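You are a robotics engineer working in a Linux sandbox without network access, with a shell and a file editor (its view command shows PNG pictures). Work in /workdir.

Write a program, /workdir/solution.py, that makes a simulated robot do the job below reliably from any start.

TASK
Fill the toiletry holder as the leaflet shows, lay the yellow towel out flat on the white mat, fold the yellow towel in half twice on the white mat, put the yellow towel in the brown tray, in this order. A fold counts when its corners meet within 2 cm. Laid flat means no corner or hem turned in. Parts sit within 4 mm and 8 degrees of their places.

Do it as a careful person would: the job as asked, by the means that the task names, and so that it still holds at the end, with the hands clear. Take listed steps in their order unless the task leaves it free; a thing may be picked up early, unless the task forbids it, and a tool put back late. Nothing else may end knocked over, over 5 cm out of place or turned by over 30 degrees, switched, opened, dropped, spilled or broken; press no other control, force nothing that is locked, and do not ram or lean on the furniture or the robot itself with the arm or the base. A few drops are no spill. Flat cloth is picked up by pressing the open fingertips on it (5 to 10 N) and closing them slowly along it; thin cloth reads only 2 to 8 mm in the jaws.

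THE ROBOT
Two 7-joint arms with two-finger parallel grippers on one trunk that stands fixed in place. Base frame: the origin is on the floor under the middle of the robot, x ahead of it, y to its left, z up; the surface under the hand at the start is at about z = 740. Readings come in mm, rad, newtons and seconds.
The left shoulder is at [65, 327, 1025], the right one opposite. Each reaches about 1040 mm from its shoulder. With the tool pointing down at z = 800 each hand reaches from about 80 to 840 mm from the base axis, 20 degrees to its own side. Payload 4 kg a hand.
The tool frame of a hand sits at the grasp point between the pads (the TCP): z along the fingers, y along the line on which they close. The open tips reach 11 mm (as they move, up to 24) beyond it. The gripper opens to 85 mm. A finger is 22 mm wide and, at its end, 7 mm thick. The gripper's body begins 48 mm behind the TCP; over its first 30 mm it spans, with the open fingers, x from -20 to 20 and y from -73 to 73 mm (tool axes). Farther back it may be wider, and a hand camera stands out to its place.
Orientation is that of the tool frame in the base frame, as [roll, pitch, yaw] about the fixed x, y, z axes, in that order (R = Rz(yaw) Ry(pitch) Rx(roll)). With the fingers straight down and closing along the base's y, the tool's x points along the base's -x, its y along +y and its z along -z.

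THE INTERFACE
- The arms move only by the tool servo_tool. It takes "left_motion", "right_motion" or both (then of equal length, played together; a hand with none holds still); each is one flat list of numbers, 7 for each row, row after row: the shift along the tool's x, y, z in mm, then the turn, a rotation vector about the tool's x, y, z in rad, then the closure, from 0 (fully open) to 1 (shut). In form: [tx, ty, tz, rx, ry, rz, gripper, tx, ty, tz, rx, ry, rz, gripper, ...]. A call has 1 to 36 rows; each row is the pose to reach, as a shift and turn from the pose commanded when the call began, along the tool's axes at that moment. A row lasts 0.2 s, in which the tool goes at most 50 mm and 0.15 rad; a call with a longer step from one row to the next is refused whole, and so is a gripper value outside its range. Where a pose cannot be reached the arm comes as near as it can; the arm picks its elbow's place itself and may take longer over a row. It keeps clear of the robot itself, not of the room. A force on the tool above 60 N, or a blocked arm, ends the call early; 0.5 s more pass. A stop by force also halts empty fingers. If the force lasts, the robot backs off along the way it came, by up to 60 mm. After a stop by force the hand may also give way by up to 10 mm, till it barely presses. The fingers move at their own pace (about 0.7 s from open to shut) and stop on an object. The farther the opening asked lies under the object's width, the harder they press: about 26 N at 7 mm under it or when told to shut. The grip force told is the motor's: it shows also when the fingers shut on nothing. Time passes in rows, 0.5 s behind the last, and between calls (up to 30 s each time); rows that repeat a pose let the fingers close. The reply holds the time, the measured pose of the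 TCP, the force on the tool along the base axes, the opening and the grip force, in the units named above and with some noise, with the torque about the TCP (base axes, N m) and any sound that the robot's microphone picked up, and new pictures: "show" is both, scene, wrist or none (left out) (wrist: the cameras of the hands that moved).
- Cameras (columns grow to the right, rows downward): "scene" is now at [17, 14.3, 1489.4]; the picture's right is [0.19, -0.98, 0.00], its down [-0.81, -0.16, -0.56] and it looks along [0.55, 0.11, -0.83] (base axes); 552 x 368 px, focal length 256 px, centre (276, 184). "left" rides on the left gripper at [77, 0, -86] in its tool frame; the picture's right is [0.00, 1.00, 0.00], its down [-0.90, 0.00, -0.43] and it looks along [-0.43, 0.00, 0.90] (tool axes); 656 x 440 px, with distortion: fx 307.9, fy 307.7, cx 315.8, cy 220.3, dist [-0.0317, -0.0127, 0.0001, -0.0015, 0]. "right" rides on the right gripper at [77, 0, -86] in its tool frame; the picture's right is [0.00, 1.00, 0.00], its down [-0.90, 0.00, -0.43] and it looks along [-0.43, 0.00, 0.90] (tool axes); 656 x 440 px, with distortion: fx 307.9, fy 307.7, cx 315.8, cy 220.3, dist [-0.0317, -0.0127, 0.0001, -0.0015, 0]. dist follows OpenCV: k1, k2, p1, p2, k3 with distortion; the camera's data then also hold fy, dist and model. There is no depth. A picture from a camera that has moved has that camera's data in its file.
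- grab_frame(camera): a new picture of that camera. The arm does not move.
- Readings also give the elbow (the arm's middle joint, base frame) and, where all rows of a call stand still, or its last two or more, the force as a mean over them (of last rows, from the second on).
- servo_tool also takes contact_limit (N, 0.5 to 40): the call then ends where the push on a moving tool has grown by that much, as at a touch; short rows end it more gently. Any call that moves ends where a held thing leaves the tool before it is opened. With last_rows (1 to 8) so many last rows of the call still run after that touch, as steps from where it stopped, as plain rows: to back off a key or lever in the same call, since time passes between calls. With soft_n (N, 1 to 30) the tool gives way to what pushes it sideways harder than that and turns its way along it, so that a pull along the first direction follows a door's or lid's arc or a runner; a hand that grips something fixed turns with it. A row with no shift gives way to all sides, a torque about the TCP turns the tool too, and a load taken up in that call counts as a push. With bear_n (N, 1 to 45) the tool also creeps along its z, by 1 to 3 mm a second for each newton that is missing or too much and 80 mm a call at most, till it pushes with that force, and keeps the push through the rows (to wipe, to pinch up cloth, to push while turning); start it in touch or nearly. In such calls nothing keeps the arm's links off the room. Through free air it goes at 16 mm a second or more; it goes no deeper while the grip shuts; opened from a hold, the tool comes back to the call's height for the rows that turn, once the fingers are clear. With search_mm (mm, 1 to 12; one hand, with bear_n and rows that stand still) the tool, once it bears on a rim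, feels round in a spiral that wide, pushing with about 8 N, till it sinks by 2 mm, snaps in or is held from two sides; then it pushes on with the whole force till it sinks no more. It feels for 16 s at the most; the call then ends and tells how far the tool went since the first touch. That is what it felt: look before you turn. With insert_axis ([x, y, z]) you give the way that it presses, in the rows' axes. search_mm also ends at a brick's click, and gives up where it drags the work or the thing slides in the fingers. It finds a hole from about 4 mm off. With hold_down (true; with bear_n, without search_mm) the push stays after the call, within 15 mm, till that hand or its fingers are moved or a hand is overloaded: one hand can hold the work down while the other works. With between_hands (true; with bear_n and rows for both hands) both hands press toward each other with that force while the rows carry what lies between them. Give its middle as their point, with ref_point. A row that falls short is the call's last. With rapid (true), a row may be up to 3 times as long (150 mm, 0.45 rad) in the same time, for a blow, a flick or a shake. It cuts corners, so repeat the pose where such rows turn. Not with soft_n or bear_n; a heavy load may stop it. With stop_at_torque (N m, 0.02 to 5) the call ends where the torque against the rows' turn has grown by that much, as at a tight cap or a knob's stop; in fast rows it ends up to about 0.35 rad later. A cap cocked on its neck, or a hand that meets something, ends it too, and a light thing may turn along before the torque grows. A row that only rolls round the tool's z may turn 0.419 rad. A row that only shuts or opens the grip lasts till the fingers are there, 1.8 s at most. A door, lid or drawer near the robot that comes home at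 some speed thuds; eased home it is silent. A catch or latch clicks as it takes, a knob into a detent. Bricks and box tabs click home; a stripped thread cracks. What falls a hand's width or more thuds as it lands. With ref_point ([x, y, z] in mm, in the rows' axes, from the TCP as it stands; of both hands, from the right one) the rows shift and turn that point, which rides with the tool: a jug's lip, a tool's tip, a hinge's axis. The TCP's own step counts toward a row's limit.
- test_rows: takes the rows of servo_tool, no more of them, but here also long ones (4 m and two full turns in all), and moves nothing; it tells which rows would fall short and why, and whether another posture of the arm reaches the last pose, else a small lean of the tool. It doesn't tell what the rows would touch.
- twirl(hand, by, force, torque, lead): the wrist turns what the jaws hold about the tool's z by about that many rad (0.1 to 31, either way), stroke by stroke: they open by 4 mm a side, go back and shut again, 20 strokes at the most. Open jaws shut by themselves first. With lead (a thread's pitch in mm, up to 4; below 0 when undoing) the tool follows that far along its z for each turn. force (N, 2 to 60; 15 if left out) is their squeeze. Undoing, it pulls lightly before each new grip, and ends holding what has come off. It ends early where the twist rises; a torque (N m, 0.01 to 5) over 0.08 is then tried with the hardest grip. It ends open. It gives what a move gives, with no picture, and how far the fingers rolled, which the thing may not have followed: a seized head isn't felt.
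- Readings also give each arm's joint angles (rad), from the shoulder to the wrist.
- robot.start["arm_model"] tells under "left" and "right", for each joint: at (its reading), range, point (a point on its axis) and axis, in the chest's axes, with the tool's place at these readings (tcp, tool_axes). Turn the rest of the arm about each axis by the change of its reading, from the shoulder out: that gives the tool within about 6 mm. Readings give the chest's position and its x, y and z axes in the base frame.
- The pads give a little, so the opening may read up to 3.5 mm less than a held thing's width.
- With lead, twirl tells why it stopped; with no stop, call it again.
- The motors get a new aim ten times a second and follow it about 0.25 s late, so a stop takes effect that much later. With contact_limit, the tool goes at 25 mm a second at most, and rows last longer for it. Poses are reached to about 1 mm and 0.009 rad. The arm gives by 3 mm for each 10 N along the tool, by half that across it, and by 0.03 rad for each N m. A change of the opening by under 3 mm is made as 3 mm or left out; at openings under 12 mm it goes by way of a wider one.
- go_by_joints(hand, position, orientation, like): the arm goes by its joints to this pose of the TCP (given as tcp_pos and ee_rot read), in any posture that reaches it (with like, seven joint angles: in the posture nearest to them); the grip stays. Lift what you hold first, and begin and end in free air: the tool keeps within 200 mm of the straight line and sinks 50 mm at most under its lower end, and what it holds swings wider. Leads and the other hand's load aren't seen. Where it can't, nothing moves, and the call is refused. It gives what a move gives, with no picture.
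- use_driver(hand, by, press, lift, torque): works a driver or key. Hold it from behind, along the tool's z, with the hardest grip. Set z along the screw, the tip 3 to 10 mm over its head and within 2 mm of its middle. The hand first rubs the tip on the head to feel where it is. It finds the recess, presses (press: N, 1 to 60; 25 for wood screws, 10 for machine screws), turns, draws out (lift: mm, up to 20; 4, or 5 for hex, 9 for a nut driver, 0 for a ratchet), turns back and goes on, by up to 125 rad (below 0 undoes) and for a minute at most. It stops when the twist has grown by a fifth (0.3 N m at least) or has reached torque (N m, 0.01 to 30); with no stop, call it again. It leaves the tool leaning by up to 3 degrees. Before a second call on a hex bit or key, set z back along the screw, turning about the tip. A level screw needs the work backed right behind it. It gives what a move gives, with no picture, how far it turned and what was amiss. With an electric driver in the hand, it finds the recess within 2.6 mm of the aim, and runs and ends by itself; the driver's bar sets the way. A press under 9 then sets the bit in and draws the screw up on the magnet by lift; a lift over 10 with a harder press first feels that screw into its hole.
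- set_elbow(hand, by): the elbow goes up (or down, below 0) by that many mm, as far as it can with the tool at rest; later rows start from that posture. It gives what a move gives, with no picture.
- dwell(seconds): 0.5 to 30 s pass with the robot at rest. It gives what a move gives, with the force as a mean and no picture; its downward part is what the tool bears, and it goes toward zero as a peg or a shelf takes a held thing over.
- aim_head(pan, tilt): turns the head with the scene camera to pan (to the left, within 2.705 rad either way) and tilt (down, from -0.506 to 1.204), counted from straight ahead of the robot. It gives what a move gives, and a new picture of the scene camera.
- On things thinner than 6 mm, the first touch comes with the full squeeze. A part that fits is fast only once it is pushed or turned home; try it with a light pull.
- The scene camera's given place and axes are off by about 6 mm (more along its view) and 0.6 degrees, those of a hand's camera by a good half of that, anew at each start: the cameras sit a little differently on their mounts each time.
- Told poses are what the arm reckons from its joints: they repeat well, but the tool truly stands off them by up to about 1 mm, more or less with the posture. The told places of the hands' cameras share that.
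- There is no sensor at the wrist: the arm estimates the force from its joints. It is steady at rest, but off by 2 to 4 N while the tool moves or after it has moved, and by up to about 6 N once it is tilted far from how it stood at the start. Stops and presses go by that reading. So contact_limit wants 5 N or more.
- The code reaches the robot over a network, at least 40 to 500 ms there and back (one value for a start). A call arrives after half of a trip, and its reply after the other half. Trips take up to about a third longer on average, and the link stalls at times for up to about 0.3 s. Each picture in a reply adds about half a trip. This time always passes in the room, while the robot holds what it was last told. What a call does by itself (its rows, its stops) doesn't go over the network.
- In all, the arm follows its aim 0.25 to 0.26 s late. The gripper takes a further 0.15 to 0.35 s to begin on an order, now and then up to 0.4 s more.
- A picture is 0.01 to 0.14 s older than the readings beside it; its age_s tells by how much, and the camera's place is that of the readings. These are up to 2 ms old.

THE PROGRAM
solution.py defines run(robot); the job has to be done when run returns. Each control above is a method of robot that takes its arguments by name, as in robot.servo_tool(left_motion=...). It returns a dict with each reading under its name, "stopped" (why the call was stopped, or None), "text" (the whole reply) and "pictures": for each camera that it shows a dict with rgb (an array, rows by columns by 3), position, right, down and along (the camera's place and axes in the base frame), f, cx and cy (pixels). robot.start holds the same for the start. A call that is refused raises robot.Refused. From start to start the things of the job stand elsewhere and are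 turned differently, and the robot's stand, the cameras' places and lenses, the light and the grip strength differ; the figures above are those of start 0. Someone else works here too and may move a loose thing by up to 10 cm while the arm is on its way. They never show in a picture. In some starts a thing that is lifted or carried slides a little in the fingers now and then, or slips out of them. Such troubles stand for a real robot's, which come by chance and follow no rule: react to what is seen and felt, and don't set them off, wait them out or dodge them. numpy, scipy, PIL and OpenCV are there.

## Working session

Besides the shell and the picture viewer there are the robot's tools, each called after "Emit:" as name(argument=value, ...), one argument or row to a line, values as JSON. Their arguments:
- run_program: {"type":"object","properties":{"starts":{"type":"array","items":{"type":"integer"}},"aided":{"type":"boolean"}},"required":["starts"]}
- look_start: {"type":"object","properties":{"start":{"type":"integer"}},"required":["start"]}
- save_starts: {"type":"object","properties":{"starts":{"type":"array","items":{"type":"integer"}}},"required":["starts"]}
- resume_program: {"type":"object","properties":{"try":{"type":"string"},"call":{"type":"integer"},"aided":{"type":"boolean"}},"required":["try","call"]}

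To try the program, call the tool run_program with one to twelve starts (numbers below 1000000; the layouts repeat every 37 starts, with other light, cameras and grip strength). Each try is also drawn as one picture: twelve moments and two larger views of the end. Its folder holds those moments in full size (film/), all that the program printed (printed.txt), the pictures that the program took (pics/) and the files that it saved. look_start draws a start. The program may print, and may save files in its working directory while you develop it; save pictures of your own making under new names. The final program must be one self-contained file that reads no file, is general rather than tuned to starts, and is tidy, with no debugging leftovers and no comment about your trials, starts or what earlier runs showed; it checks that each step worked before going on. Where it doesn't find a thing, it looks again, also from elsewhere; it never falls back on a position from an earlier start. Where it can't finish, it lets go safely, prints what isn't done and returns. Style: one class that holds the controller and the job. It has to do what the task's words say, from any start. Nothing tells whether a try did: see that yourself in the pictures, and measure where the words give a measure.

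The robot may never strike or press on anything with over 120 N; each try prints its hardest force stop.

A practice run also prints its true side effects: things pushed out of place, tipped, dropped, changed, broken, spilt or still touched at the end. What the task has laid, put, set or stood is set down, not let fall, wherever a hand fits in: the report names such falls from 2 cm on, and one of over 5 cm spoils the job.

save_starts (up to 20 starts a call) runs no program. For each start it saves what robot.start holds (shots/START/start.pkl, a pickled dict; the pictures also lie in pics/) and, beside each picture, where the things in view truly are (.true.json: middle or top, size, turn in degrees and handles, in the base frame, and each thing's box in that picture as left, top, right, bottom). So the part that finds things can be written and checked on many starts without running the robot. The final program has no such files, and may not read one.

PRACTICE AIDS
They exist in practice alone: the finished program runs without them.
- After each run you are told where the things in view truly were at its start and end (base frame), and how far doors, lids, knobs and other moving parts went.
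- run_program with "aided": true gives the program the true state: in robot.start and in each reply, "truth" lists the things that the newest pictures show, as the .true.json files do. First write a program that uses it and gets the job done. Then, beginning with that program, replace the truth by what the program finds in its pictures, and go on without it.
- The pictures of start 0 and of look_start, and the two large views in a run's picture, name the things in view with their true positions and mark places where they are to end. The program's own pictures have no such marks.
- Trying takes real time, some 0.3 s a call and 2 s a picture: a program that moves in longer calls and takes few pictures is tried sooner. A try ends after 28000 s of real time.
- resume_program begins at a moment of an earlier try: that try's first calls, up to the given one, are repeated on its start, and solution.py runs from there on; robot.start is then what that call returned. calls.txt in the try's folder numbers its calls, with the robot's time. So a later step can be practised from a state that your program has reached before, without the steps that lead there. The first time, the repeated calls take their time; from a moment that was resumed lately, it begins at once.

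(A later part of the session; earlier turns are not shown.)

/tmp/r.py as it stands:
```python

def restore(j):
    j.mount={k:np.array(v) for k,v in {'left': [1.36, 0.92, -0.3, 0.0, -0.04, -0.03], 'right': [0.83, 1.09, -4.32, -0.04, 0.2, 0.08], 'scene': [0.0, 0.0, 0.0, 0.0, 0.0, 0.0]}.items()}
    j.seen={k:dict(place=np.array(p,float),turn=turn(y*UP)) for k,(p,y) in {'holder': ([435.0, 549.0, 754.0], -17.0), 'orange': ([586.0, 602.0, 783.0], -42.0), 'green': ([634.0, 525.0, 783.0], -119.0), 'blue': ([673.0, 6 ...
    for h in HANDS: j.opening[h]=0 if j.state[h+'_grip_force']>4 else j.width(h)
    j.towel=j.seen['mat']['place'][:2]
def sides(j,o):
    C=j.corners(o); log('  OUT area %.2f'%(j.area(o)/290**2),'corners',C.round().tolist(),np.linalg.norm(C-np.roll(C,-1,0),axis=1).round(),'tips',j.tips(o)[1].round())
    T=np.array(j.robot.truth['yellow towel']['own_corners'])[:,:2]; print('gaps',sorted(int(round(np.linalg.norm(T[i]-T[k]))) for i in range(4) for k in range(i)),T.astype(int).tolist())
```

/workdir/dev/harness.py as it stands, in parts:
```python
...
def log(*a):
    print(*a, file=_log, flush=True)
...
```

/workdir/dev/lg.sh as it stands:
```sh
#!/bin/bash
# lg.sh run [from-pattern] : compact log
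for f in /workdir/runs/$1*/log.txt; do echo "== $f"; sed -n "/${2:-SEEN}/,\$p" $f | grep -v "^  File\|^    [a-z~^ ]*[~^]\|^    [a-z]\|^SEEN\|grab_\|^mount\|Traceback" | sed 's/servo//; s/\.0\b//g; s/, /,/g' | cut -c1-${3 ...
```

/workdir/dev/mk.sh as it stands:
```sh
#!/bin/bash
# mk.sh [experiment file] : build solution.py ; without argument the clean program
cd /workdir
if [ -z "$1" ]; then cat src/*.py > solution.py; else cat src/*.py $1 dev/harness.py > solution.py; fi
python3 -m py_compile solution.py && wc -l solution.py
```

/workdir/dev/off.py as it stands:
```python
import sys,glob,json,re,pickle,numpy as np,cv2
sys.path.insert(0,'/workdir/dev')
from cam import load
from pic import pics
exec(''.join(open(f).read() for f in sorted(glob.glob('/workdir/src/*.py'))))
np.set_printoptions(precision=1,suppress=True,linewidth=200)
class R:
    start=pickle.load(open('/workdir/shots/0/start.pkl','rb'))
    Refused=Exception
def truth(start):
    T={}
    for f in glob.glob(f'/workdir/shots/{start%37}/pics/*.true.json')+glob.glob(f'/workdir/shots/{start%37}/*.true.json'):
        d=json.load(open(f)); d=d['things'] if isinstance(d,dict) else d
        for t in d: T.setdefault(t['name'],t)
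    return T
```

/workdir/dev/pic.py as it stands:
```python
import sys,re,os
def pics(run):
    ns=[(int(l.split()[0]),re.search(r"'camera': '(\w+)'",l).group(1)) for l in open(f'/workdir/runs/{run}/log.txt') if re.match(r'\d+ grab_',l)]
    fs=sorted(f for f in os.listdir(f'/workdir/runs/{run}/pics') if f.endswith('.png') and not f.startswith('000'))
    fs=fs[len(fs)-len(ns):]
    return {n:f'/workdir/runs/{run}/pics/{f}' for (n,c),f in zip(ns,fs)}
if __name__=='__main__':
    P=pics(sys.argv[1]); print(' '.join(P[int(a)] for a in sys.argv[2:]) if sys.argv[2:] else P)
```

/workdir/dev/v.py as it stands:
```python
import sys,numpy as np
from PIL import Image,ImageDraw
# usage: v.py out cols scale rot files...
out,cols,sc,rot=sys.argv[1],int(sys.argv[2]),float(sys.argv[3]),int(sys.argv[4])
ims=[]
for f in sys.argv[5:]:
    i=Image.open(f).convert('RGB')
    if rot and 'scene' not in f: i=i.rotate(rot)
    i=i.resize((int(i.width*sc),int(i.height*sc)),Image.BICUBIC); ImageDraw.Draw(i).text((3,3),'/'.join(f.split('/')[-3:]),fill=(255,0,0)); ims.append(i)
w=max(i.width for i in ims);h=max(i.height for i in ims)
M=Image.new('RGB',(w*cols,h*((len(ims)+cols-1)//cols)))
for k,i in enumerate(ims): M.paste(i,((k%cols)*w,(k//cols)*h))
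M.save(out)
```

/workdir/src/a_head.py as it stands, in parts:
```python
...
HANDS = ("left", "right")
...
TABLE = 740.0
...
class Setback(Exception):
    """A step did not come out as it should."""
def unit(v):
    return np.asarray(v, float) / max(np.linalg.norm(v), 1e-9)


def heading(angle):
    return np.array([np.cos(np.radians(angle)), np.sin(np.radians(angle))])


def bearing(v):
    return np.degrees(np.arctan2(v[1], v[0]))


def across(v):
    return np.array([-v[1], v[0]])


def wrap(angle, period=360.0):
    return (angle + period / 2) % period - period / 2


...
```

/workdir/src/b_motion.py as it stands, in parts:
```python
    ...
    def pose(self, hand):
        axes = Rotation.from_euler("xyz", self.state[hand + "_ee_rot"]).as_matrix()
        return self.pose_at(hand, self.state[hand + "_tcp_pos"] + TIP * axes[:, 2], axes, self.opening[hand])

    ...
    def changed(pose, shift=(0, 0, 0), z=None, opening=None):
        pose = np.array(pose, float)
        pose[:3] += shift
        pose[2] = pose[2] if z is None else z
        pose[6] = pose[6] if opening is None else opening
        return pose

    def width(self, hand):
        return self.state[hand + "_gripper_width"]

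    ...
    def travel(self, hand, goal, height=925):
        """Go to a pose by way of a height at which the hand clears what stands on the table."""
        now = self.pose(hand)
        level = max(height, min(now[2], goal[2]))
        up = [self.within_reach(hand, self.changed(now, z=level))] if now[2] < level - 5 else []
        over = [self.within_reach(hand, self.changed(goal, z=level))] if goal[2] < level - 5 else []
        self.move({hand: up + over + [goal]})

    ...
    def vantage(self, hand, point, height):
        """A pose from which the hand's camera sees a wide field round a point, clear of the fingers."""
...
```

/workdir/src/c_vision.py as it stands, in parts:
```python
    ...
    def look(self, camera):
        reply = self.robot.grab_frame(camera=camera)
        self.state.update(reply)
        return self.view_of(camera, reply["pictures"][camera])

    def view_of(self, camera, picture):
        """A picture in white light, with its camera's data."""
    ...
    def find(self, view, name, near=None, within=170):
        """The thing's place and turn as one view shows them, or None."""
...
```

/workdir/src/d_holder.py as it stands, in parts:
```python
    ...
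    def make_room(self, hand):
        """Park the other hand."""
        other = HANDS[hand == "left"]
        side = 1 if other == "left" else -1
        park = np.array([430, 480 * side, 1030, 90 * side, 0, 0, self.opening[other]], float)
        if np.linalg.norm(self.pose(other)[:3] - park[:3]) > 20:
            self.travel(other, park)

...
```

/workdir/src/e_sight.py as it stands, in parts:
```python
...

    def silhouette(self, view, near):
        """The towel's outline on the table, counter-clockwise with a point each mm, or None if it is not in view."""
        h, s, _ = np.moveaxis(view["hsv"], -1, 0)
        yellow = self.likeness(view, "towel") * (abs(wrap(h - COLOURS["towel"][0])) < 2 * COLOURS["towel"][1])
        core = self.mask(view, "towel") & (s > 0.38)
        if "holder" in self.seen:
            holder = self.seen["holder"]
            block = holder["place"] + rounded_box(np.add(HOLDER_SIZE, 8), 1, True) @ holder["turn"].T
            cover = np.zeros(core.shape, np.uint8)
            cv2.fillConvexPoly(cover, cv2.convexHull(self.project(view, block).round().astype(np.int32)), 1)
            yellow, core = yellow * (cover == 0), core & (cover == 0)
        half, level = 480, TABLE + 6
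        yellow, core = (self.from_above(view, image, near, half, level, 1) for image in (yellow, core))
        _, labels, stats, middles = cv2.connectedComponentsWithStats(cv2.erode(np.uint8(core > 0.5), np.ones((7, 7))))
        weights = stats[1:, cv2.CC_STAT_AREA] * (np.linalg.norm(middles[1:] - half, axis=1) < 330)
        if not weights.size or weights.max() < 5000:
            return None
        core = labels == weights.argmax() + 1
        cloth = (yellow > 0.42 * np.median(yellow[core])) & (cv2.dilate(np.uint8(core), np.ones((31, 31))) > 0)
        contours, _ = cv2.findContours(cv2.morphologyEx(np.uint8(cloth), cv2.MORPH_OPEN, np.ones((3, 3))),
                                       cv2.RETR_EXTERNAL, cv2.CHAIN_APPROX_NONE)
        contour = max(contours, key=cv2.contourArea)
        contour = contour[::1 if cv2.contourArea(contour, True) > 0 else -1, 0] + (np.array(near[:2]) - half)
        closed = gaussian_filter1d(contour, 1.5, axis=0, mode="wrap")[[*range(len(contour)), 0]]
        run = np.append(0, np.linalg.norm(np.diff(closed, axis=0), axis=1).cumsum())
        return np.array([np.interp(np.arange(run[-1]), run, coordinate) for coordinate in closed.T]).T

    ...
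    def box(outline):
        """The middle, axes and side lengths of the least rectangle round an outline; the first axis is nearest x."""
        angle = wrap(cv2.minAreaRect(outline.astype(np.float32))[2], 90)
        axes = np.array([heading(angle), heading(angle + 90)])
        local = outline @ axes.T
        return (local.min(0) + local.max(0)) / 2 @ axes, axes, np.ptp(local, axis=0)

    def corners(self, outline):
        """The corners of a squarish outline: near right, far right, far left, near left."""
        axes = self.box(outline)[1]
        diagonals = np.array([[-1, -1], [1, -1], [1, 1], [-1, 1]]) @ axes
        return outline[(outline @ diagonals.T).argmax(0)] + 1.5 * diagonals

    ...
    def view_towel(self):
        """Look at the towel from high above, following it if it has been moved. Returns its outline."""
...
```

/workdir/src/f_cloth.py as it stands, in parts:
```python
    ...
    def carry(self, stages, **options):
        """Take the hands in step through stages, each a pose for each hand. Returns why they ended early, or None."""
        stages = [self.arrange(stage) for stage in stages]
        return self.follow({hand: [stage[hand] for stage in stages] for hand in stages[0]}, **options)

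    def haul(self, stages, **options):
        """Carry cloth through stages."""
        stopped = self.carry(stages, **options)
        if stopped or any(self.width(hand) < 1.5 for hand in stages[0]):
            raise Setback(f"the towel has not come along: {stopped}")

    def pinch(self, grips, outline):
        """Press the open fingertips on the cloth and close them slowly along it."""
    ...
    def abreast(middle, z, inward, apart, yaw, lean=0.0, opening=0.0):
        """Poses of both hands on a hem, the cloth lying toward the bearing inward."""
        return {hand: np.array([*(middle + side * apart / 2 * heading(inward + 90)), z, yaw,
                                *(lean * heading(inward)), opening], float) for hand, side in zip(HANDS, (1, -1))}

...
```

View /tmp/a.png

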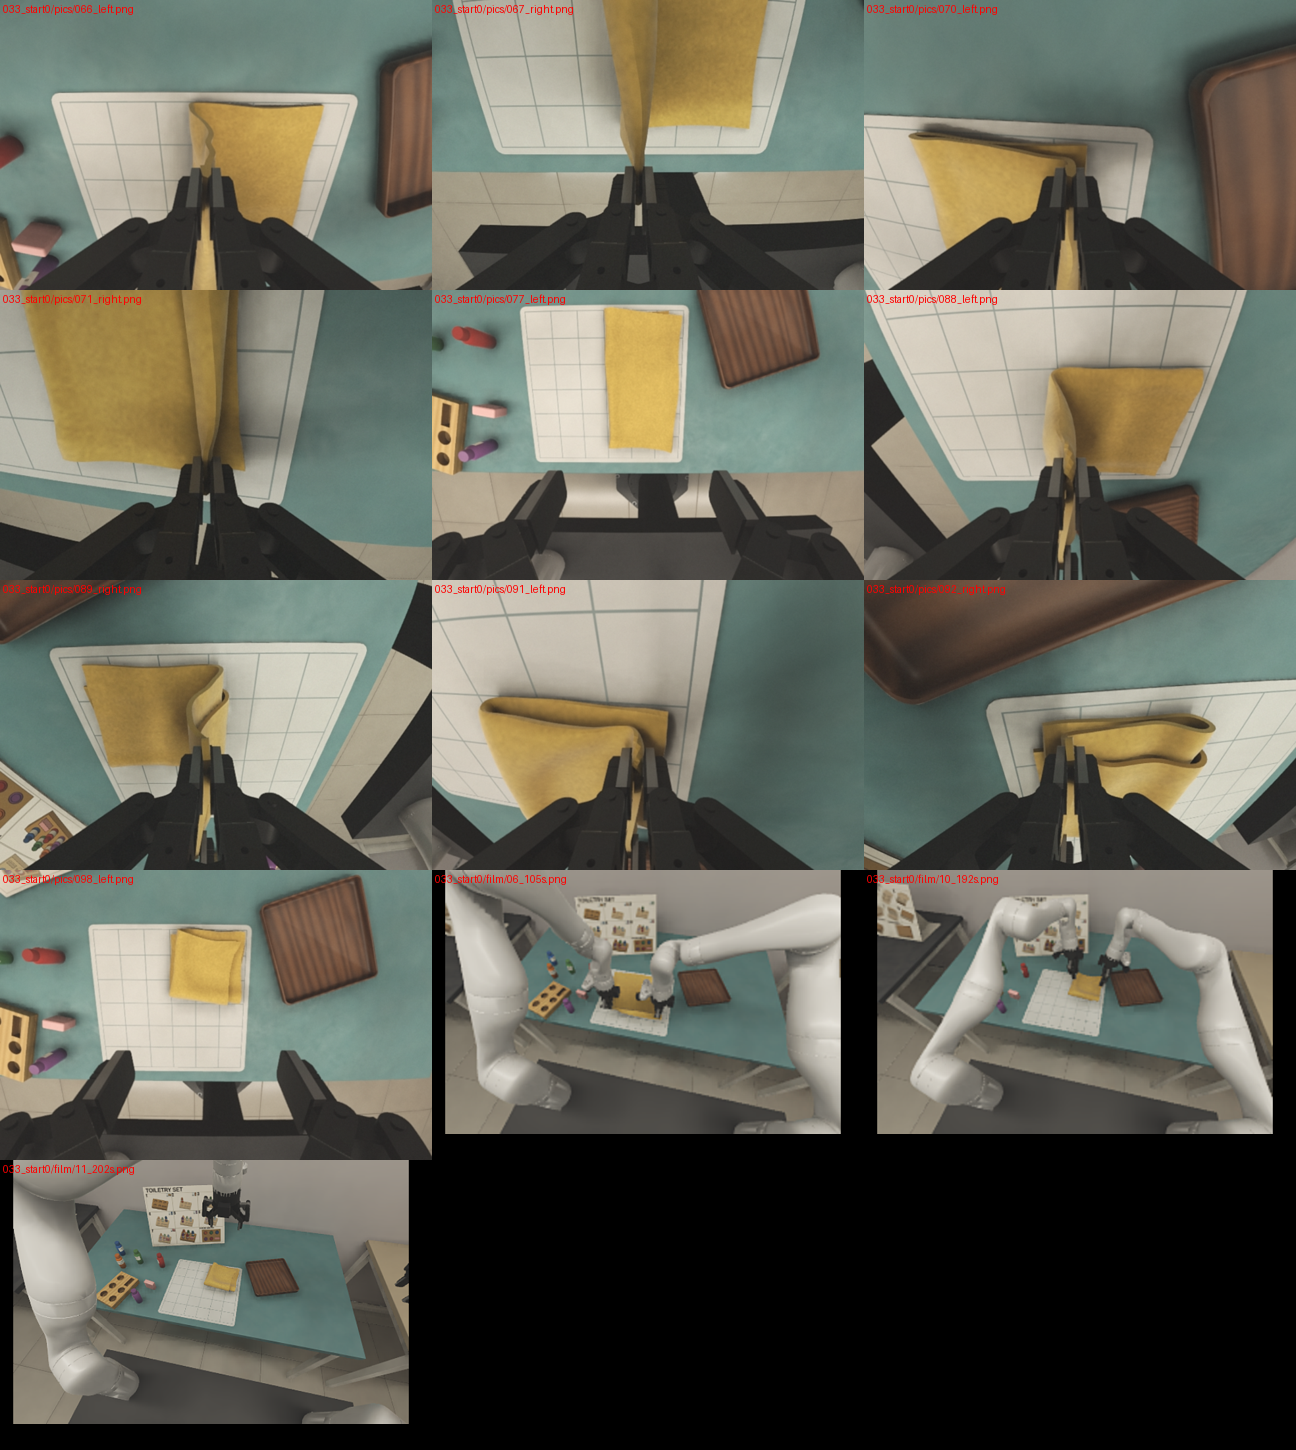

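```bash
cd /workdir && cat > src/g_fold.py <<'E'

    # ---------------------------------------------------------------- folding the towel

    def corner_near(self, view, expected, outward):
        """The towel's corner that points outward near where it is expected."""
        outline = self.silhouette(view, expected)
        near = [] if outline is None else outline[np.linalg.norm(outline - expected, axis=1) < 40]
        if len(near) < 20:
            raise Setback("the towel has slid away")
        return near[(near @ outward).argmax()] + 1.5 * outward

    def fold(self, outline, layers):
        """Carry a hem over onto the opposite one: the left hem of the flat towel, the near end of the strip."""
        def stage(middle, way, z, lean, opening=0.0):
            poses = self.abreast(middle, TABLE + z, bearing(way), apart, bearing(way) + 90, lean, opening)
            if layers == 2:
                poses["left"][4:6] -= 12 * across(way)
                poses["right"][3:6] += [-180, *(12 * across(way))]
            return poses

        P = PAR[layers]
        inset = P['inset']
        left, right, right_goal, left_goal = np.roll(self.corners(outline), -1 - layers, 0)
        way = across(unit(right - left))
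        apart = max(np.linalg.norm(left - right) - 2 * inset, 108)
        start, goal = right + (inset + apart / 2) * across(way), (left_goal + right_goal) / 2
        self.pinch(stage(start + (P['W'] / 2 - P['out']) * way, way, 4 * layers, P['lean'], P['W']), outline)
        self.haul([stage(start + share * (goal - start), way, z, lean)
                   for share, z, lean in ((0.07, 35, 6), (0.27, 80, 5), (0.51, P['peak'], 0), (0.72, 85, 0))], step=20, rest=2)
        left_goal = self.corner_near(self.look("left"), left_goal, way + across(way))
        right_goal = self.corner_near(self.look("right"), right_goal, way - across(way))
        log('   goals', left_goal, right_goal)
        way = across(unit(right_goal - left_goal))
        goal = (left_goal + right_goal) / 2 if layers == 1 else right_goal + (inset + apart / 2) * across(way)
        goal += P['shear'] * across(way) - P['short'] * way
        self.haul([stage(goal + s * way, way, z, lean) for s, z, lean in P['land']], step=20)
        self.carry([stage(goal, way, *P['land'][-1][1:], P['open'])] * 3, rest=0)
        self.carry([stage(goal + s * way, way, z, lean, P['open']) for s, z, lean in P['iron']], step=12, rest=0)
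        self.carry([{hand: self.changed(self.pose(hand), z=900) for hand in HANDS}])
        self.towel = (3 * (left_goal + right_goal) + left + right) / 8
E
cat > dev/x_f.py <<'E'
TRACE=[]
PAR={1:dict(inset=12,W=38,out=3,lean=6,peak=125,short=35,shear=6,land=[(-10,34,0),(0,19,0)],open=50,iron=[(15,19,8),(60,19,10),(66,40,10)]),
     2:dict(inset=19,W=38,out=3,lean=9,peak=125,short=28,shear=0,land=[(-10,44,5),(0,29,10)],open=50,iron=[(15,29,12),(55,29,12),(60,50,12)])}
def main(j):
    restore(j)
    for k in (1,2):
        o=j.view_towel(); sides(j,o); j.fold(o,k)
    o=j.view_towel(); sides(j,o)
E
dev/mk.sh "/tmp/r.py dev/x_f.py"
```

```text
1191 solution.py
```

Emit:
resume_program(
  try="runs/032_start0",
  call=38,
  aided=true,
)

```text
start 0: the program ran to its end; ended at 190 s after 29 calls; force stops 0; side effects: bath towel is still touched; picture: runs/034_start0/film.png
truly, at the start (base frame, mm): toiletry holder middle [435.0, 549.0, 754.0], turned -17.0 degrees; orange hair wash bottle middle [586.0, 602.0, 783.0], turned -42.0 degrees; green hair balm bottle middle [634.0, 525.0, 783.0], turned -119.0 degrees; blue shower gel bottle middle [673.0, 648.0, 783.0], turned 15.0 degrees; purple hand cream bottle middle [402.0, 429.0, 783.0], turned 156.0 degrees; red bath foam bottle middle [633.0, 399.0, 783.0], turned 165.0 degrees; pink soap bar middle [487.0, 404.0, 762.0], turned -100.0 degrees; yellow towel middle [440.0, -202.0, 752.0], its own corners [[359.0, -99.0, 743.0], [433.0, -375.0, 745.0], [514.0, -292.0, 743.0], [450.0, -35.0, 761.0]], 46% lying open; white mat top [530.0, 150.0, 742.0], turned -90.0 degrees; brown tray top [666.0, -171.0, 745.0], turned -71.0 degrees; brown tray middle [666.0, -171.0, 752.0],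 turned -71.0 degrees
truly, at the end (base frame, mm): toiletry holder middle [435.0, 549.0, 754.0], turned -17.0 degrees; orange hair wash bottle middle [586.0, 602.0, 783.0], turned -42.0 degrees; green hair balm bottle middle [634.0, 525.0, 783.0], turned -119.0 degrees; blue shower gel bottle middle [673.0, 648.0, 783.0], turned 15.0 degrees; purple hand cream bottle middle [402.0, 429.0, 783.0], turned 156.0 degrees; red bath foam bottle middle [633.0, 399.0, 783.0], turned 165.0 degrees; pink soap bar middle [487.0, 404.0, 762.0], turned -100.0 degrees; yellow towel middle [592.0, 82.0, 768.0], its own corners [[605.0, 18.0, 817.0], [673.0, 17.0, 745.0], [675.0, 14.0, 753.0], [606.0, 13.0, 841.0]], 27% lying open; white mat top [530.0, 150.0, 742.0], turned -90.0 degrees; brown tray top [666.0, -171.0, 745.0], turned -71.0 degrees; brown tray middle [666.0, -171.0, 752.0], turned -71.0 degrees; toiletry leaflet middle [912.0, 329.0, 873.0], turned -74.0 degrees
gaps [275, 285, 286, 292, 398, 407] [[394, 8], [680, 4], [681, 296], [396, 283]]
gaps [4, 5, 285, 288, 289, 292] [[398, 5], [687, 16], [690, 14], [402, 8]]
py", line 1078, in corner_near
    raise Setback("the towel has slid away")
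<run_path>.Setback: the towel has slid away
```

```bash
cd /workdir && dev/lg.sh 034 "OUT" 190 | grep -v "^[0-9]*   [lr] n\(3\|15\|22\) \|limit"
```

```text
== /workdir/runs/034_start0/log.txt
  OUT area 0.95 corners [[391,7],[678,1],[679,294],[394,283]] [287. 293. 285. 276.] tips [3. 6. 6. 9.]
      TOWEL [[394,8,745],[680,4,745],[681,296,744],[396,283,745]] 1 755
8  {'bear_n': 8} l n13 p[668.4,278,767.4] F[0.3,0.1,7.7] w4.3 g25.7 | r n13 p[408.2,270.8,768.2] F[-0.5,-0.9,8.1] w6.4 g8.6  142.3 40
      TOWEL [[396,8,745],[687,16,745],[682,278,746],[398,270,745]] 0.96 759
10   l n17 p[665.6,89.9,844.2] F[0,-2.2,-0.1] w4.3 g26 | r n17 p[405.5,77.3,841.1] F[0.2,0.5,-0.4] w4.1 g25.5  148 56
      TOWEL [[397,8,745],[687,17,745],[679,92,823],[392,78,820]] 0.52 836
      TOWEL [[397,8,745],[687,17,745],[679,92,823],[392,78,820]] 0.52 836
      TOWEL [[397,8,745],[687,17,745],[679,92,823],[392,78,820]] 0.52 836
   goals [685.8  13.6] [394.8   4.9]
13   l n5 p[676,47.9,783] F[-0.3,0.2,0.3] w4.3 g25.7 | r n5 p[414.8,40,783.4] F[0.6,1.5,-0.1] w4.1 g25.7  151 65
      TOWEL [[399,5,745],[687,16,745],[689,50,762],[401,41,762]] 0.5 775
      TOWEL [[398,5,745],[687,16,745],[687,29,772],[405,22,774]] 0.52 774
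15   l n8 p[677.2,-13.3,802.9] F[-0.9,-1.1,1.1] w50.5 g0.1 | r n8 p[416.2,-21.5,803.5] F[0.3,0.6,-1.9] w49.9 g0.1  155.3 73
      TOWEL [[398,5,745],[687,16,745],[690,14,754],[402,8,759]] 0.52 760
16   l n4 p[676.4,-13.5,924] F[0.1,-1.4,-0.1] w50.5 g0.1 | r n4 p[415.8,-21,923.7] F[-0.3,1,-1.6] w49.9 g0.2  157.1 74
17   r n16 p[429.7,-479.9,1055.5] F[0.3,0.2,-0.8] w49.9 g0  161.2 77
18   l n9 p[482.2,80.5,1100.3] F[0.6,-1.6,0.6] w85.3 g0  163.9 80
  OUT area 0.50 corners [[396,5],[691,11],[691,160],[395,149]] [295. 149. 296. 145.] tips [2. 4. 6. 3.]
20   l n18 p[406.8,137,838.1] F[2.2,0.2,1.2] w38 g0 | r n18 p[407.8,19.7,838.8] F[0.6,-0.2,0.8] w38.9 g0  168.9 84
      TOWEL [[398,6,746],[687,16,745],[690,14,754],[402,6,754]] 0.52 759
25  {'bear_n': 8} l n13 p[411.3,135,769.4] F[1.4,-0.6,10.3] w10.7 g26.4 | r n13 p[412.6,21,770.2] F[3.1,-0.5,8.8] w7.2 g12.5  182.9 125
      TOWEL [[416,14,747],[679,18,745],[682,15,754],[413,9,771]] 0.48 771
27   l n17 p[606.5,140.3,840.5] F[-1.2,-4.5,-0.2] w10.7 g26.3 | r n17 p[606.1,25.5,840.8] F[-1.4,2.4,-0.4] w4.9 g25.4  188.6 146
      TOWEL [[605,18,817],[673,17,745],[675,14,753],[606,13,841]] 0.27 841
<run_path>.Setback: the towel has slid away
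```

```bash
cd /workdir && tail -12 runs/034_start0/log.txt | cut -c1-150 | head -8; python3 dev/v.py /tmp/a.png 2 0.8 0 $(ls runs/034_start0/pics/*.png | tail -2)
```

```text
  File "solution.py", line 1189, in run
    try: main(j)
         ~~~~^^^
  File "solution.py", line 1137, in main
    o=j.view_towel(); sides(j,o); j.fold(o,k)
                                  ~~~~~~^^^^^
  File "solution.py", line 1100, in fold
    right_goal = self.corner_near(self.look("right"), right_goal, way - across(way))
```

View /tmp/a.png

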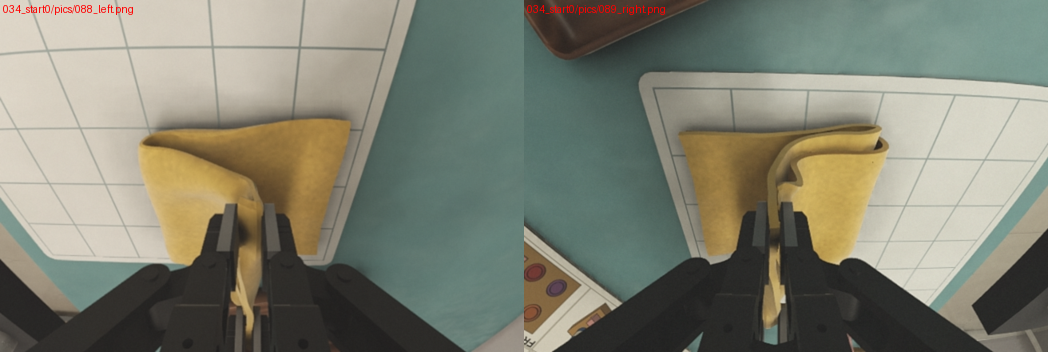

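```bash
cd /workdir && python3 - <<'E'
p='src/e_sight.py'; s=open(p).read()
old=s[s.index('        _, labels, stats, middles'):s.index('        core = labels ==')]
s=s.replace(old,'''        _, labels = cv2.connectedComponents(cv2.erode(np.uint8(core > 0.5), np.ones((7, 7))))
        weights = np.bincount(labels[half - within:half + within, half - within:half + within].ravel())[1:]
        if not weights.size or weights.max() < 0.06 * within ** 2:
            return None
''').replace("def silhouette(self, view, near):","def silhouette(self, view, near, within=280):")
open(p,'w').write(s)
p='src/g_fold.py'; s=open(p).read()
s=s.replace("self.silhouette(view, expected)","self.silhouette(view, expected, 45)")
open(p,'w').write(s)
E
sed -i 's/for k in (1,2):/for k in (2,):/' dev/x_f.py; dev/mk.sh "/tmp/r.py dev/x_f.py"; grep -n "163.9" runs/034_start0/calls.txt
```

```text
1191 solution.py
56:56 163.9 s servo_tool
```

Emit:
resume_program(
  try="runs/034_start0",
  call=56,
  aided=true,
)

```text
start 0: the program ran to its end; ended at 204 s after 21 calls; force stops 0; side effects: none; picture: runs/035_start0/film.png
truly, at the start (base frame, mm): toiletry holder middle [435.0, 549.0, 754.0], turned -17.0 degrees; orange hair wash bottle middle [586.0, 602.0, 783.0], turned -42.0 degrees; green hair balm bottle middle [634.0, 525.0, 783.0], turned -119.0 degrees; blue shower gel bottle middle [673.0, 648.0, 783.0], turned 15.0 degrees; purple hand cream bottle middle [402.0, 429.0, 783.0], turned 156.0 degrees; red bath foam bottle middle [633.0, 399.0, 783.0], turned 165.0 degrees; pink soap bar middle [487.0, 404.0, 762.0], turned -100.0 degrees; yellow towel middle [440.0, -202.0, 752.0], its own corners [[359.0, -99.0, 743.0], [433.0, -375.0, 745.0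], [514.0, -292.0, 743.0], [450.0, -35.0, 761.0]], 46% lying open; white mat top [530.0, 150.0, 742.0], turned -90.0 degrees; brown tray top [666.0, -171.0, 745.0], turned -71.0 degrees; brown tray middle [666.0, -171.0, 752.0], turned -71.0 degrees
truly, at the end (base frame, mm): toiletry holder middle [435.0, 549.0, 754.0], turned -17.0 degrees; orange hair wash bottle middle [586.0, 602.0, 783.0], turned -42.0 degrees; green hair balm bottle middle [634.0, 525.0, 783.0], turned -119.0 degrees; blue shower gel bottle middle [673.0, 648.0, 783.0], turned 15.0 degrees; purple hand cream bottle middle [402.0, 429.0, 783.0], turned 156.0 degrees; red bath foam bottle middle [633.0, 399.0, 783.0], turned 165.0 degrees; pink soap bar middle [487.0, 404.0, 762.0], turned -100.0 degrees; yellow towel middle [612.0, 86.0, 755.0], its own corners [[674.0, 17.0, 762.0], [673.0, 16.0, 745.0], [675.0, 13.0, 751.0], [689.0, 16.0, 763.0]], 28% lying open; white mat top [530.0, 150.0, 742.0], turned -90.0 degrees; brown tray top [666.0, -171.0, 745.0], turned -71.0 degrees
gaps [4, 5, 285, 288, 289, 292] [[398, 5], [687, 16], [690, 14], [402, 8]]
gaps [1, 4, 4, 14, 15, 16] [[674, 17], [673, 16], [675, 13], [689, 16]]
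```

```bash
cd /workdir && dev/lg.sh 035 "OUT" 190 | grep -v "^[0-9]*   [lr] n\(3\|15\|22\) \|limit" | uniq
```

```text
== /workdir/runs/035_start0/log.txt
  OUT area 0.51 corners [[396,5],[690,11],[691,160],[395,150]] [295. 149. 296. 145.] tips [2. 4. 5. 4.]
5   l n18 p[408.1,138.5,838.7] F[-0.2,-0.2,-0.1] w38 g0.1 | r n18 p[408.2,19.9,838.9] F[0.2,0.4,0.1] w38.9 g0  172.6 9
      TOWEL [[398,5,746],[687,16,745],[690,14,754],[402,6,753]] 0.52 759
10  {'bear_n': 8} l n13 p[411.8,134.8,769.6] F[3.3,0,7.9] w11.6 g24.8 | r n13 p[412.2,21.2,770.1] F[1.8,-0.4,7.7] w9.9 g21.9  181.8 34
      TOWEL [[414,10,751],[680,17,745],[682,15,754],[410,8,758]] 0.49 764
12   l n17 p[606.4,141.5,841] F[-0.5,-3.3,0.3] w11.6 g24.4 | r n17 p[606.2,23.6,840.4] F[-0.5,2.5,0.4] w9.3 g20.5  187.3 51
      TOWEL [[605,14,823],[675,17,745],[677,14,753],[602,10,830]] 0.28 832
      TOWEL [[605,14,823],[675,17,745],[677,14,753],[602,10,830]] 0.28 833
   goals [679. 158.] [680.  15.]
15   l n5 p[646,147.1,793] F[-1.4,-3.1,-0.2] w11.6 g24.5 | r n5 p[647.7,29,792.3] F[-0.1,2.8,-0.3] w9.6 g21  190.5 62
      TOWEL [[650,19,773],[674,16,745],[676,13,752],[645,16,781]] 0.26 784
      TOWEL [[664,18,778],[673,16,745],[675,13,752],[670,21,789]] 0.26 789
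17   l n8 p[706.1,146.7,813.3] F[0.7,-1,0.4] w49.6 g0 | r n8 p[706.8,28.9,813.8] F[0.9,0.3,-1.7] w49.6 g0.1  194.2 73
      TOWEL [[674,17,762],[673,16,745],[675,13,751],[689,16,763]] 0.28 775
18   l n4 p[706.1,146.9,922.9] F[0,-0.5,0.2] w49.6 g0 | r n4 p[706.7,28.9,924.4] F[0.4,-0.7,-1.3] w49.6 g0  195.8 74
19   r n17 p[429.4,-479.7,1052.5] F[0.5,-0.1,-0.5] w49.6 g0.2  200 77
  OUT area 0.26 corners [[540,8],[689,11],[684,158],[545,158]] [149. 147. 139. 150.] tips [ 2. 10. 17. 15.]
```

```bash
cd /workdir && for f in $(grep -l "tray" runs/0[12]*_start0/solution.py | head -4); do if sed -n '/^def run/,$p' $f | grep -q tray; then echo == $f; sed -n '/^def run/,$p' $f; grep "TOWEL\|spread" $(dirname $f)/printed.txt | cut -c1-170; fi; done; python3 - <<'E'
exec(open('/workdir/dev/off.py').read())
out=[]
for s in range(37):
    T=truth(s); m=[v for k,v in T.items() if 'mat' in k][0]; tr=T['brown tray']; c=np.array(tr.get('centre',tr.get('top'))[:2])-m.get('centre',m.get('top'))[:2]
    out.append('%d:(%d,%d,%d)'%(s,*c,tr['yaw']+90))
print(' '.join(out)); print([ (k,v) for k,v in T.items() if 'goal' in k or 'tray' in k])
E
```

```text
0:(136,-321,19) 1:(138,-343,-2) 2:(161,-343,31) 3:(117,-330,-3) 4:(157,-319,-4) 5:(174,-338,11) 6:(196,-332,-15) 7:(200,-327,19) 8:(127,-303,-1) 9:(136,-356,12) 10:(131,-347,11) 11:(194,-318,-1) 12:(156,-332,-10) 13:(157,-324,0) 14:(119,-309,4) 15:(141,-340,-4) 16:(145,-321,-5) 17:(191,-302,10) 18:(122,-322,5) 19:(156,-330,32) 20:(214,-322,6) 21:(142,-341,-9) 22:(125,-346,-4) 23:(129,-317,6) 24:(149,-318,-3) 25:(126,-337,-6) 26:(172,-340,17) 27:(133,-332,13) 28:(176,-342,-4) 29:(139,-344,-2) 30:(181,-327,-7) 31:(230,-305,9) 32:(151,-298,3) 33:(146,-352,-28) 34:(177,-340,-20) 35:(127,-318,9) 36:(147,-345,-5)
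[('brown tray', {'name': 'brown tray', 'top': [777.0, -295.0, 745.0], 'size': [203.0, 203.0], 'yaw': -95.0})]
```

```bash
cd /workdir && for r in 017 018 019 020 021 022 023 024; do sed -n '/^def run/,$p' runs/${r}_start0/solution.py > /tmp/x.txt; if grep -q "270\|666" /tmp/x.txt; then echo == $r; cat /tmp/x.txt; grep "TOWEL\|spread" runs/${r}_start0/printed.txt | cut -c1-170; fi; done; grep -o '"goal[^}]*}' start0/pics/*.json shots/0/pics/*.json | head -2
```

```text
== 019
def run(robot):
    b=B(robot)
    def d(a): return np.array([np.cos(np.radians(a)),np.sin(np.radians(a))])
    def w(p,a,z,t,g=None): return at([*p,z],down(a+90,-t*d(a)),g)
    c0=np.array([508,97.]); a0=180; W=56; r=71-18
    b.path(right=[w(c0+r*d(a0),a0,820,12,clos(W)),w(c0+r*d(a0),a0,756,12)],hold=0)
    pinch2(b,['right'],W,n=12)
    b.pic('scene'); rel(b); b.pic('right')
    tc=np.array([666,-171.]); a1=289; c1=tc-270*d(a1)
    z=b.pose('right')[0][2]-24+8
    b.path(right=[w(c0+r*d(a0),a0,z,12)]+[w(c0+(c1-c0)*k+r*d(a0+(a1-a0)*k),a0+(a1-a0)*k,z,12*(1-k)) for k in np.linspace(0.1,1,10)],step=20,hold=0)
    b.pic('scene'); rel(b); b.pic('right')
    b.path(right=[w(tc+s*d(a1),a1,z,0) for s,z in[(-150,800),(-70,800),(-20,780),(55,775),(58,765)]],step=20,hold=0)
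    b.pic('scene'); rel(b)
    b.path(right=[w(tc+58*d(a1),a1,765,0,clos(45))]*2+[w(tc+58*d(a1),a1,830,0),w(tc-30*d(a1),a1-90,900,0)],hold=0)
    b.pic('right'); rel(b)
3    TOWEL [498.0, 102.0, 755.0] [[560.0, 179.0, 745.0], [566.0, 163.0, 750.0], [572.0, 161.0, 754.0], [560.0, 170.0, 763.0]] 0.25 784.0
   spread [17. 22.  6.  9.  9. 15.]
4    TOWEL [498.0, 102.0, 755.0] [[560.0, 179.0, 745.0], [566.0, 163.0, 750.0], [572.0, 161.0, 754.0], [560.0, 170.0, 763.0]] 0.25 784.0
6    TOWEL [576.0, 67.0, 756.0] [[483.0, 103.0, 745.0], [498.0, 115.0, 749.0], [499.0, 121.0, 754.0], [491.0, 108.0, 763.0]] 0.23 787.0
   spread [19. 24.  6.  9. 10. 15.]
7    TOWEL [576.0, 67.0, 756.0] [[483.0, 103.0, 745.0], [498.0, 115.0, 749.0], [499.0, 121.0, 754.0], [491.0, 108.0, 763.0]] 0.23 787.0
9    TOWEL [673.0, -191.0, 761.0] [[577.0, -164.0, 748.0], [592.0, -151.0, 752.0], [592.0, -139.0, 756.0], [584.0, -154.0, 765.0]] 0.24 793.0
   spread [20. 29. 12. 12.  9. 17.]
11    TOWEL [671.0, -190.0, 758.0] [[575.0, -157.0, 749.0], [589.0, -145.0, 752.0], [590.0, -133.0, 756.0], [581.0, -148.0, 765.0]] 0.28 779.0
   spread [18. 28. 12. 11.  9. 17.]
```

```bash
cd /workdir && cat > src/h_tray.py <<'E'

    # ---------------------------------------------------------------- putting the towel away

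    def view_tray(self):
        """Look at the tray from high above, following it if it has been moved. Returns the view."""
        mat = self.seen["mat"]["place"]
        elsewhere = [mat + offset for offset in ((150, -330, 0), (-50, -450, 0), (200, -600, 0), (200, -50, 0))]
        self.make_room("right")
        for _ in range(7):
            if "tray" not in self.seen and not elsewhere:
                break
            near = self.seen.pop("tray")["place"] if "tray" in self.seen else elsewhere.pop(0)
            self.travel("right", self.vantage("right", near, 1200))
            view = self.look("right")
            tray = self.find(view, "tray", near, 260)
            if tray:
                self.seen["tray"] = tray
                if np.linalg.norm(tray["place"][:2] - near[:2]) < 45:
                    return view
        raise Setback("the tray is not to be seen")

    def put_in_tray(self, outline):
        """Lift the folded towel by its last crease and lay it down in the tray."""
        def stage(point, way, z, lean, opening=0.0):
            return {"right": np.array([*point, TABLE + z, bearing(way) - 90, *(lean * way), opening])}

        P = PAR[3]
        middle, axes, sides = self.box(outline)
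        way = axes[0]
        crease = middle - sides[0] / 2 * way
        self.make_room("right")
        self.pinch(stage(crease + P['inside'] * way, way, 14, 12, P['W']), outline)
        self.haul([stage(crease + s * way, way, z, lean) for s, z, lean in P['lift']], step=20)
        self.look("right")
        tray = self.seen["tray"]
        way = heading(wrap(bearing(tray["turn"][:, 0]), 90))
        self.haul([stage(tray["place"][:2] + 75 * way, way, 185, 15)], step=25)
        self.look("right"); self.look("scene")
        self.haul([stage(tray["place"][:2] + s * way, way, z, lean) for s, z, lean in P['lay']], step=15)
        s, z, lean = P['lay'][-1]
        self.carry([stage(tray["place"][:2] + s * way, way, z, lean, P['open'])] * 3, rest=0)
        self.carry([{"right": self.changed(self.pose("right"), z=900)}], step=20)
        self.towel = tray["place"][:2]
E
cat > dev/x_t.py <<'E'
TRACE=[]
PAR={3:dict(inside=18,W=56,open=50,lift=[(25,40,12),(55,90,15),(100,140,10),(110,185,5)],lay=[(75,140,20),(58,110,22),(12,68,20),(-32,35,15),(-44,22,12)])}
def main(j):
    restore(j); j.towel=np.array([612,86.])
    o=j.view_towel(); sides(j,o); j.put_in_tray(o)
    o=j.view_towel(); sides(j,o)
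E
dev/mk.sh "/tmp/r.py dev/x_t.py"; tail -2 runs/035_start0/calls.txt
```

```text
1232 solution.py
76 203.7 s servo_tool
77 204.1 s grab_frame
```

Emit:
resume_program(
  try="runs/035_start0",
  call=76,
  aided=true,
)

```text
start 0: the program ran to its end; ended at 243 s after 19 calls; force stops 0; side effects: none; picture: runs/036_start0/film.png
truly, at the start (base frame, mm): toiletry holder middle [435.0, 549.0, 754.0], turned -17.0 degrees; orange hair wash bottle middle [586.0, 602.0, 783.0], turned -42.0 degrees; green hair balm bottle middle [634.0, 525.0, 783.0], turned -119.0 degrees; blue shower gel bottle middle [673.0, 648.0, 783.0], turned 15.0 degrees; purple hand cream bottle middle [402.0, 429.0, 783.0], turned 156.0 degrees; red bath foam bottle middle [633.0, 399.0, 783.0], turned 165.0 degrees; pink soap bar middle [487.0, 404.0, 762.0], turned -100.0 degrees; yellow towel middle [440.0, -202.0, 752.0], its own corners [[359.0, -99.0, 743.0], [433.0, -375.0, 745.0], [514.0, -292.0, 743.0], [450.0, -35.0, 761.0]], 46% lying open; white mat top [530.0, 150.0, 742.0], turned -90.0 degrees; brown tray top [666.0, -171.0, 745.0], turned -71.0 degrees; brown tray middle [666.0, -171.0, 752.0], turned -71.0 degrees
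truly, at the end (base frame, mm): toiletry holder middle [435.0, 549.0, 754.0], turned -17.0 degrees; orange hair wash bottle middle [586.0, 602.0, 783.0], turned -42.0 degrees; green hair balm bottle middle [634.0, 525.0, 783.0], turned -119.0 degrees; blue shower gel bottle middle [673.0, 648.0, 783.0], turned 15.0 degrees; purple hand cream bottle middle [402.0, 429.0, 783.0], turned 156.0 degrees; red bath foam bottle middle [633.0, 399.0, 783.0], turned 165.0 degrees; pink soap bar middle [487.0, 404.0, 762.0], turned -100.0 degrees; yellow towel middle [681.0, -166.0, 758.0], its own corners [[765.0, -218.0, 764.0], [747.0, -218.0, 748.0], [772.0, -206.0, 750.0], [777.0, -205.0, 762.0]], 27% lying open; white mat top [530.0, 150.0, 742.0], turned -90.0 degrees; brown tray top [666.0, -171.0, 745.0], turned -71.0 degrees; brown tray middle [666.0, -171.0, 752.0], turned -71.0 degrees
gaps [1, 4, 4, 14, 15, 16] [[674, 17], [673, 16], [675, 13], [689, 16]]
gaps [5, 14, 18, 18, 28, 33] [[765, -218], [747, -218], [772, -206], [777, -205]]
```

```bash
cd /workdir && dev/lg.sh 036 "OUT" 190 | grep -v "^[0-9]*   [lr] n\(3\|15\|22\) \|limit" | uniq;  python3 dev/v.py /tmp/a.png 3 0.7 0 $(ls runs/036_start0/pics/*.png | tail -6)
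```

```text
== /workdir/runs/036_start0/log.txt
  OUT area 0.26 corners [[540,7],[689,11],[684,158],[546,158]] [150. 147. 138. 151.] tips [ 1. 10. 17. 18.]
3   l n14 p[428.5,479.5,1053.5] F[-1.3,-1.6,0.7] w82.9 g0  209.2 5
4   r n18 p[545.1,82.3,836.9] F[0.5,0.9,-1.6] w55.7 g0  213.6 9
6   r n2 p[545.6,83,800.9] F[0.7,0.8,-0.2] w55.7 g0.1  215.1 11
      TOWEL [[674,17,762],[673,16,745],[675,13,751],[689,16,763]] 0.28 775
8  {'bear_n': 8} r n18 p[553,84.7,774] F[2.4,0.2,9] w9.9 g25  222 28
      TOWEL [[664,18,762],[663,16,745],[665,13,751],[678,18,763]] 0.25 783
10   r n13 p[635.7,83.5,939] F[0.9,1.3,-1.1] w9.6 g23.6  226.7 42
      TOWEL [[657,13,819],[620,26,791],[639,22,795],[658,20,796]] 0.1 944
      TOWEL [[653,13,818],[614,29,791],[636,23,795],[652,20,796]] 0.11 944
12   r n12 p[730.8,-149.6,948.1] F[1.2,1.2,-1.6] w9.6 g23.7  230.2 53
      TOWEL [[765,-216,831],[724,-207,799],[747,-208,804],[763,-211,807]] 0.11 954
      TOWEL [[770,-215,831],[732,-209,800],[757,-208,806],[770,-210,808]] 0.11 954
      TOWEL [[769,-216,831],[727,-208,800],[751,-208,805],[767,-210,808]] 0.11 955
15   r n18 p[620.2,-186.5,785.9] F[1.4,-0.1,0.1] w9.6 g23.7  235.4 71
      TOWEL [[748,-227,764],[730,-227,748],[756,-216,750],[760,-216,762]] 0.25 792
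16   r n4 p[624.7,-186.5,785.3] F[0.2,0.1,-1.9] w49.6 g0.1  237.1 76
      TOWEL [[765,-218,764],[748,-218,748],[772,-206,750],[777,-205,762]] 0.27 783
17   r n8 p[623.9,-186.2,923.8] F[-0.3,0.4,-2.6] w49.6 g0  239.4 79
      TOWEL [[765,-218,764],[747,-218,748],[772,-206,750],[777,-205,762]] 0.27 783
18   r n13 p[608.3,-171.2,1099.8] F[1.4,1.2,-1] w85.3 g0.1  242.8 81
  OUT area 0.27 corners [[639,-261],[782,-209],[731,-77],[592,-117]] [151. 142. 144. 152.] tips [24. 22.  6. 17. 16. 30.]
```

View /tmp/a.png

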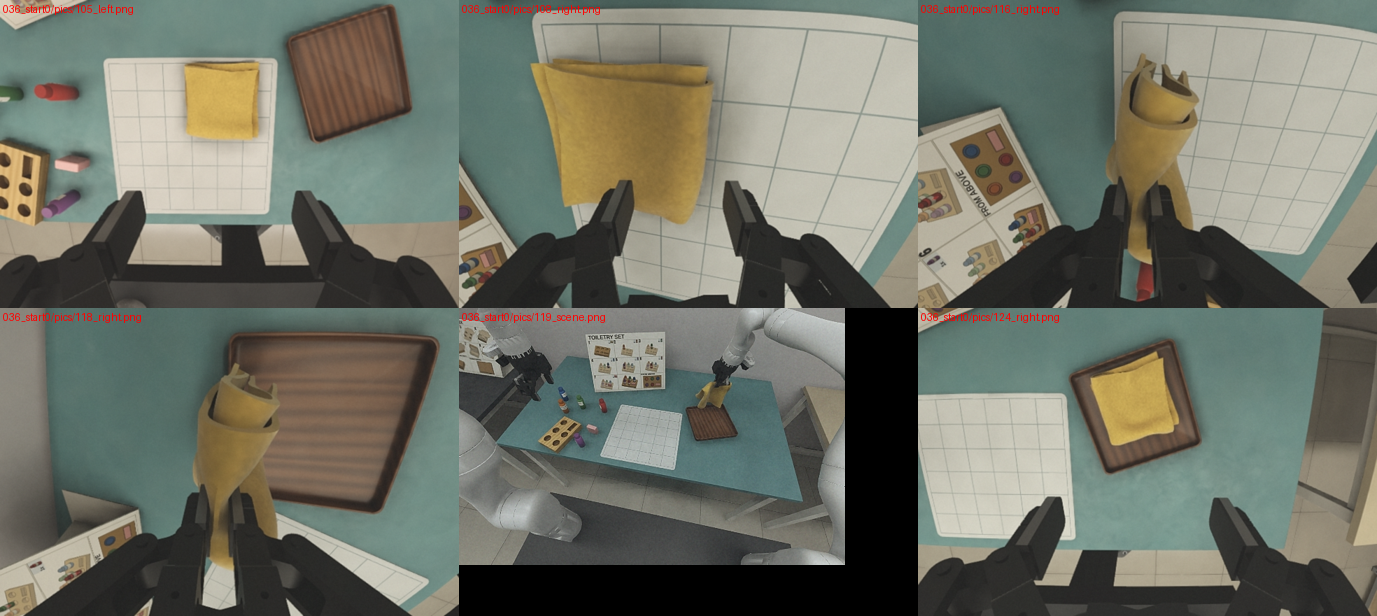

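```bash
cd /workdir && cat > dev/x_t.py <<'E'
TRACE=[]
def rel(j,way,tag):
    T=np.array(j.robot.truth['yellow towel']['own_corners']); d=T[:,:2]-T[T[:,2].argmin(),:2]
    print(tag,'along',(d@way).round(),'side',(d@across(way)).round(),'z',T[:,2],'w',j.width('right'))
def transfer(self,outline,P):
    def stage(point, way, z, lean, opening=0.0):
        return {"right": np.array([*point, TABLE + z, bearing(way) + P['yaw'], *(lean * way), opening])}
    middle, axes, sides = self.box(outline); way = axes[0]; at=middle+np.array(P['at'])@axes
    self.make_room("right"); rel(self,way,'before')
    self.pinch(stage(at, way, 14, P['lean'], P['W']), outline); rel(self,way,'pinched')
    self.haul([stage(at + s * way, way, z, lean) for s, z, lean in P['lift']], step=20)
    self.look("right"); rel(self,way,'lifted')
    tray = self.seen["tray"]; way = heading(wrap(bearing(tray["turn"][:, 0]), 90)); c=tray["place"][:2]+P['at'][1]*across(way)
    self.haul([stage(c + s * way, way, z, lean) for s, z, lean in P['lay']], step=18); self.look("right"); rel(self,way,'laid')
    s, z, lean = P['lay'][-1]
    self.carry([stage(c + s * way, way, z, lean, P['open'])] * 3, rest=0)
    self.carry([{"right": self.changed(self.pose("right"), z=860)}], step=20); self.look("right"); rel(self,way,'free')
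def main(j):
    restore(j); j.towel=np.array([612,86.]); j.view_of('right',j.robot.grab_frame(camera='right')['pictures']['right'])
    o=j.view_towel(); transfer(j,o,P)
E
echo "P=dict(at=(0,0),yaw=-90,lean=0,W=70,open=80,lift=[(0,100,0)],lay=[(0,100,0),(0,22,0)])" > /tmp/p.py; dev/mk.sh "/tmp/r.py /tmp/p.py dev/x_t.py"
```

```text
1247 solution.py
```

Emit:
resume_program(
  try="runs/035_start0",
  call=76,
  aided=true,
)

```text
start 0: the program ran to its end; ended at 215 s after 6 calls; force stops 0; side effects: none; picture: runs/037_start0/film.png
truly, at the start (base frame, mm): toiletry holder middle [435.0, 549.0, 754.0], turned -17.0 degrees; orange hair wash bottle middle [586.0, 602.0, 783.0], turned -42.0 degrees; green hair balm bottle middle [634.0, 525.0, 783.0], turned -119.0 degrees; blue shower gel bottle middle [673.0, 648.0, 783.0], turned 15.0 degrees; purple hand cream bottle middle [402.0, 429.0, 783.0], turned 156.0 degrees; red bath foam bottle middle [633.0, 399.0, 783.0], turned 165.0 degrees; pink soap bar middle [487.0, 404.0, 762.0], turned -100.0 degrees; yellow towel middle [440.0, -202.0, 752.0], its own corners [[359.0, -99.0, 743.0], [433.0, -375.0, 745.0], [514.0, -292.0, 743.0], [450.0, -35.0, 761.0]], 46% lying open; white mat top [530.0, 150.0, 742.0], turned -90.0 degrees; brown tray top [666.0, -171.0, 745.0], turned -71.0 degrees; brown tray middle [666.0, -171.0, 752.0], turned -71.0 degrees
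truly, at the end (base frame, mm): toiletry holder middle [435.0, 549.0, 754.0], turned -17.0 degrees; orange hair wash bottle middle [586.0, 602.0, 783.0], turned -42.0 degrees; green hair balm bottle middle [634.0, 525.0, 783.0], turned -119.0 degrees; blue shower gel bottle middle [673.0, 648.0, 783.0], turned 15.0 degrees; purple hand cream bottle middle [402.0, 429.0, 783.0], turned 156.0 degrees; red bath foam bottle middle [633.0, 399.0, 783.0], turned 165.0 degrees; pink soap bar middle [487.0, 404.0, 762.0], turned -100.0 degrees; yellow towel middle [612.0, 86.0, 755.0], its own corners [[674.0, 17.0, 762.0], [673.0, 16.0, 745.0], [675.0, 13.0, 751.0], [689.0, 16.0, 763.0]], 28% lying open; white mat top [530.0, 150.0, 742.0], turned -90.0 degrees; brown tray top [666.0, -171.0, 745.0], turned -71.0 degrees; brown tray middle [666.0, -171.0, 752.0], turned -71.0 degrees; toiletry leaflet middle [912.0, 329.0, 873.0], turned -74.0 degrees
before along [ 1.  0.  2. 16.] side [ 1.  0. -3. -0.] z [762. 745. 751. 763.] w 49.6
.0) /io/opencv/modules/imgproc/src/imgwarp.cpp:1703: error: (-215:Assertion failed) !_map1.empty() in function 'remap'
```

```bash
cd /workdir && echo "P=dict(at=(-62,0),yaw=-90,lean=28,W=44,open=50,lift=[(5,40,28),(35,90,25),(80,140,10),(90,185,5)],lay=[(75,185,15),(75,150,20),(58,120,25),(12,75,30),(-40,38,30),(-58,24,28)])" > /tmp/p.py; dev/mk.sh "/tmp/r.py /tmp/p.py dev/x_t.py"
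```

```text
1247 solution.py
```

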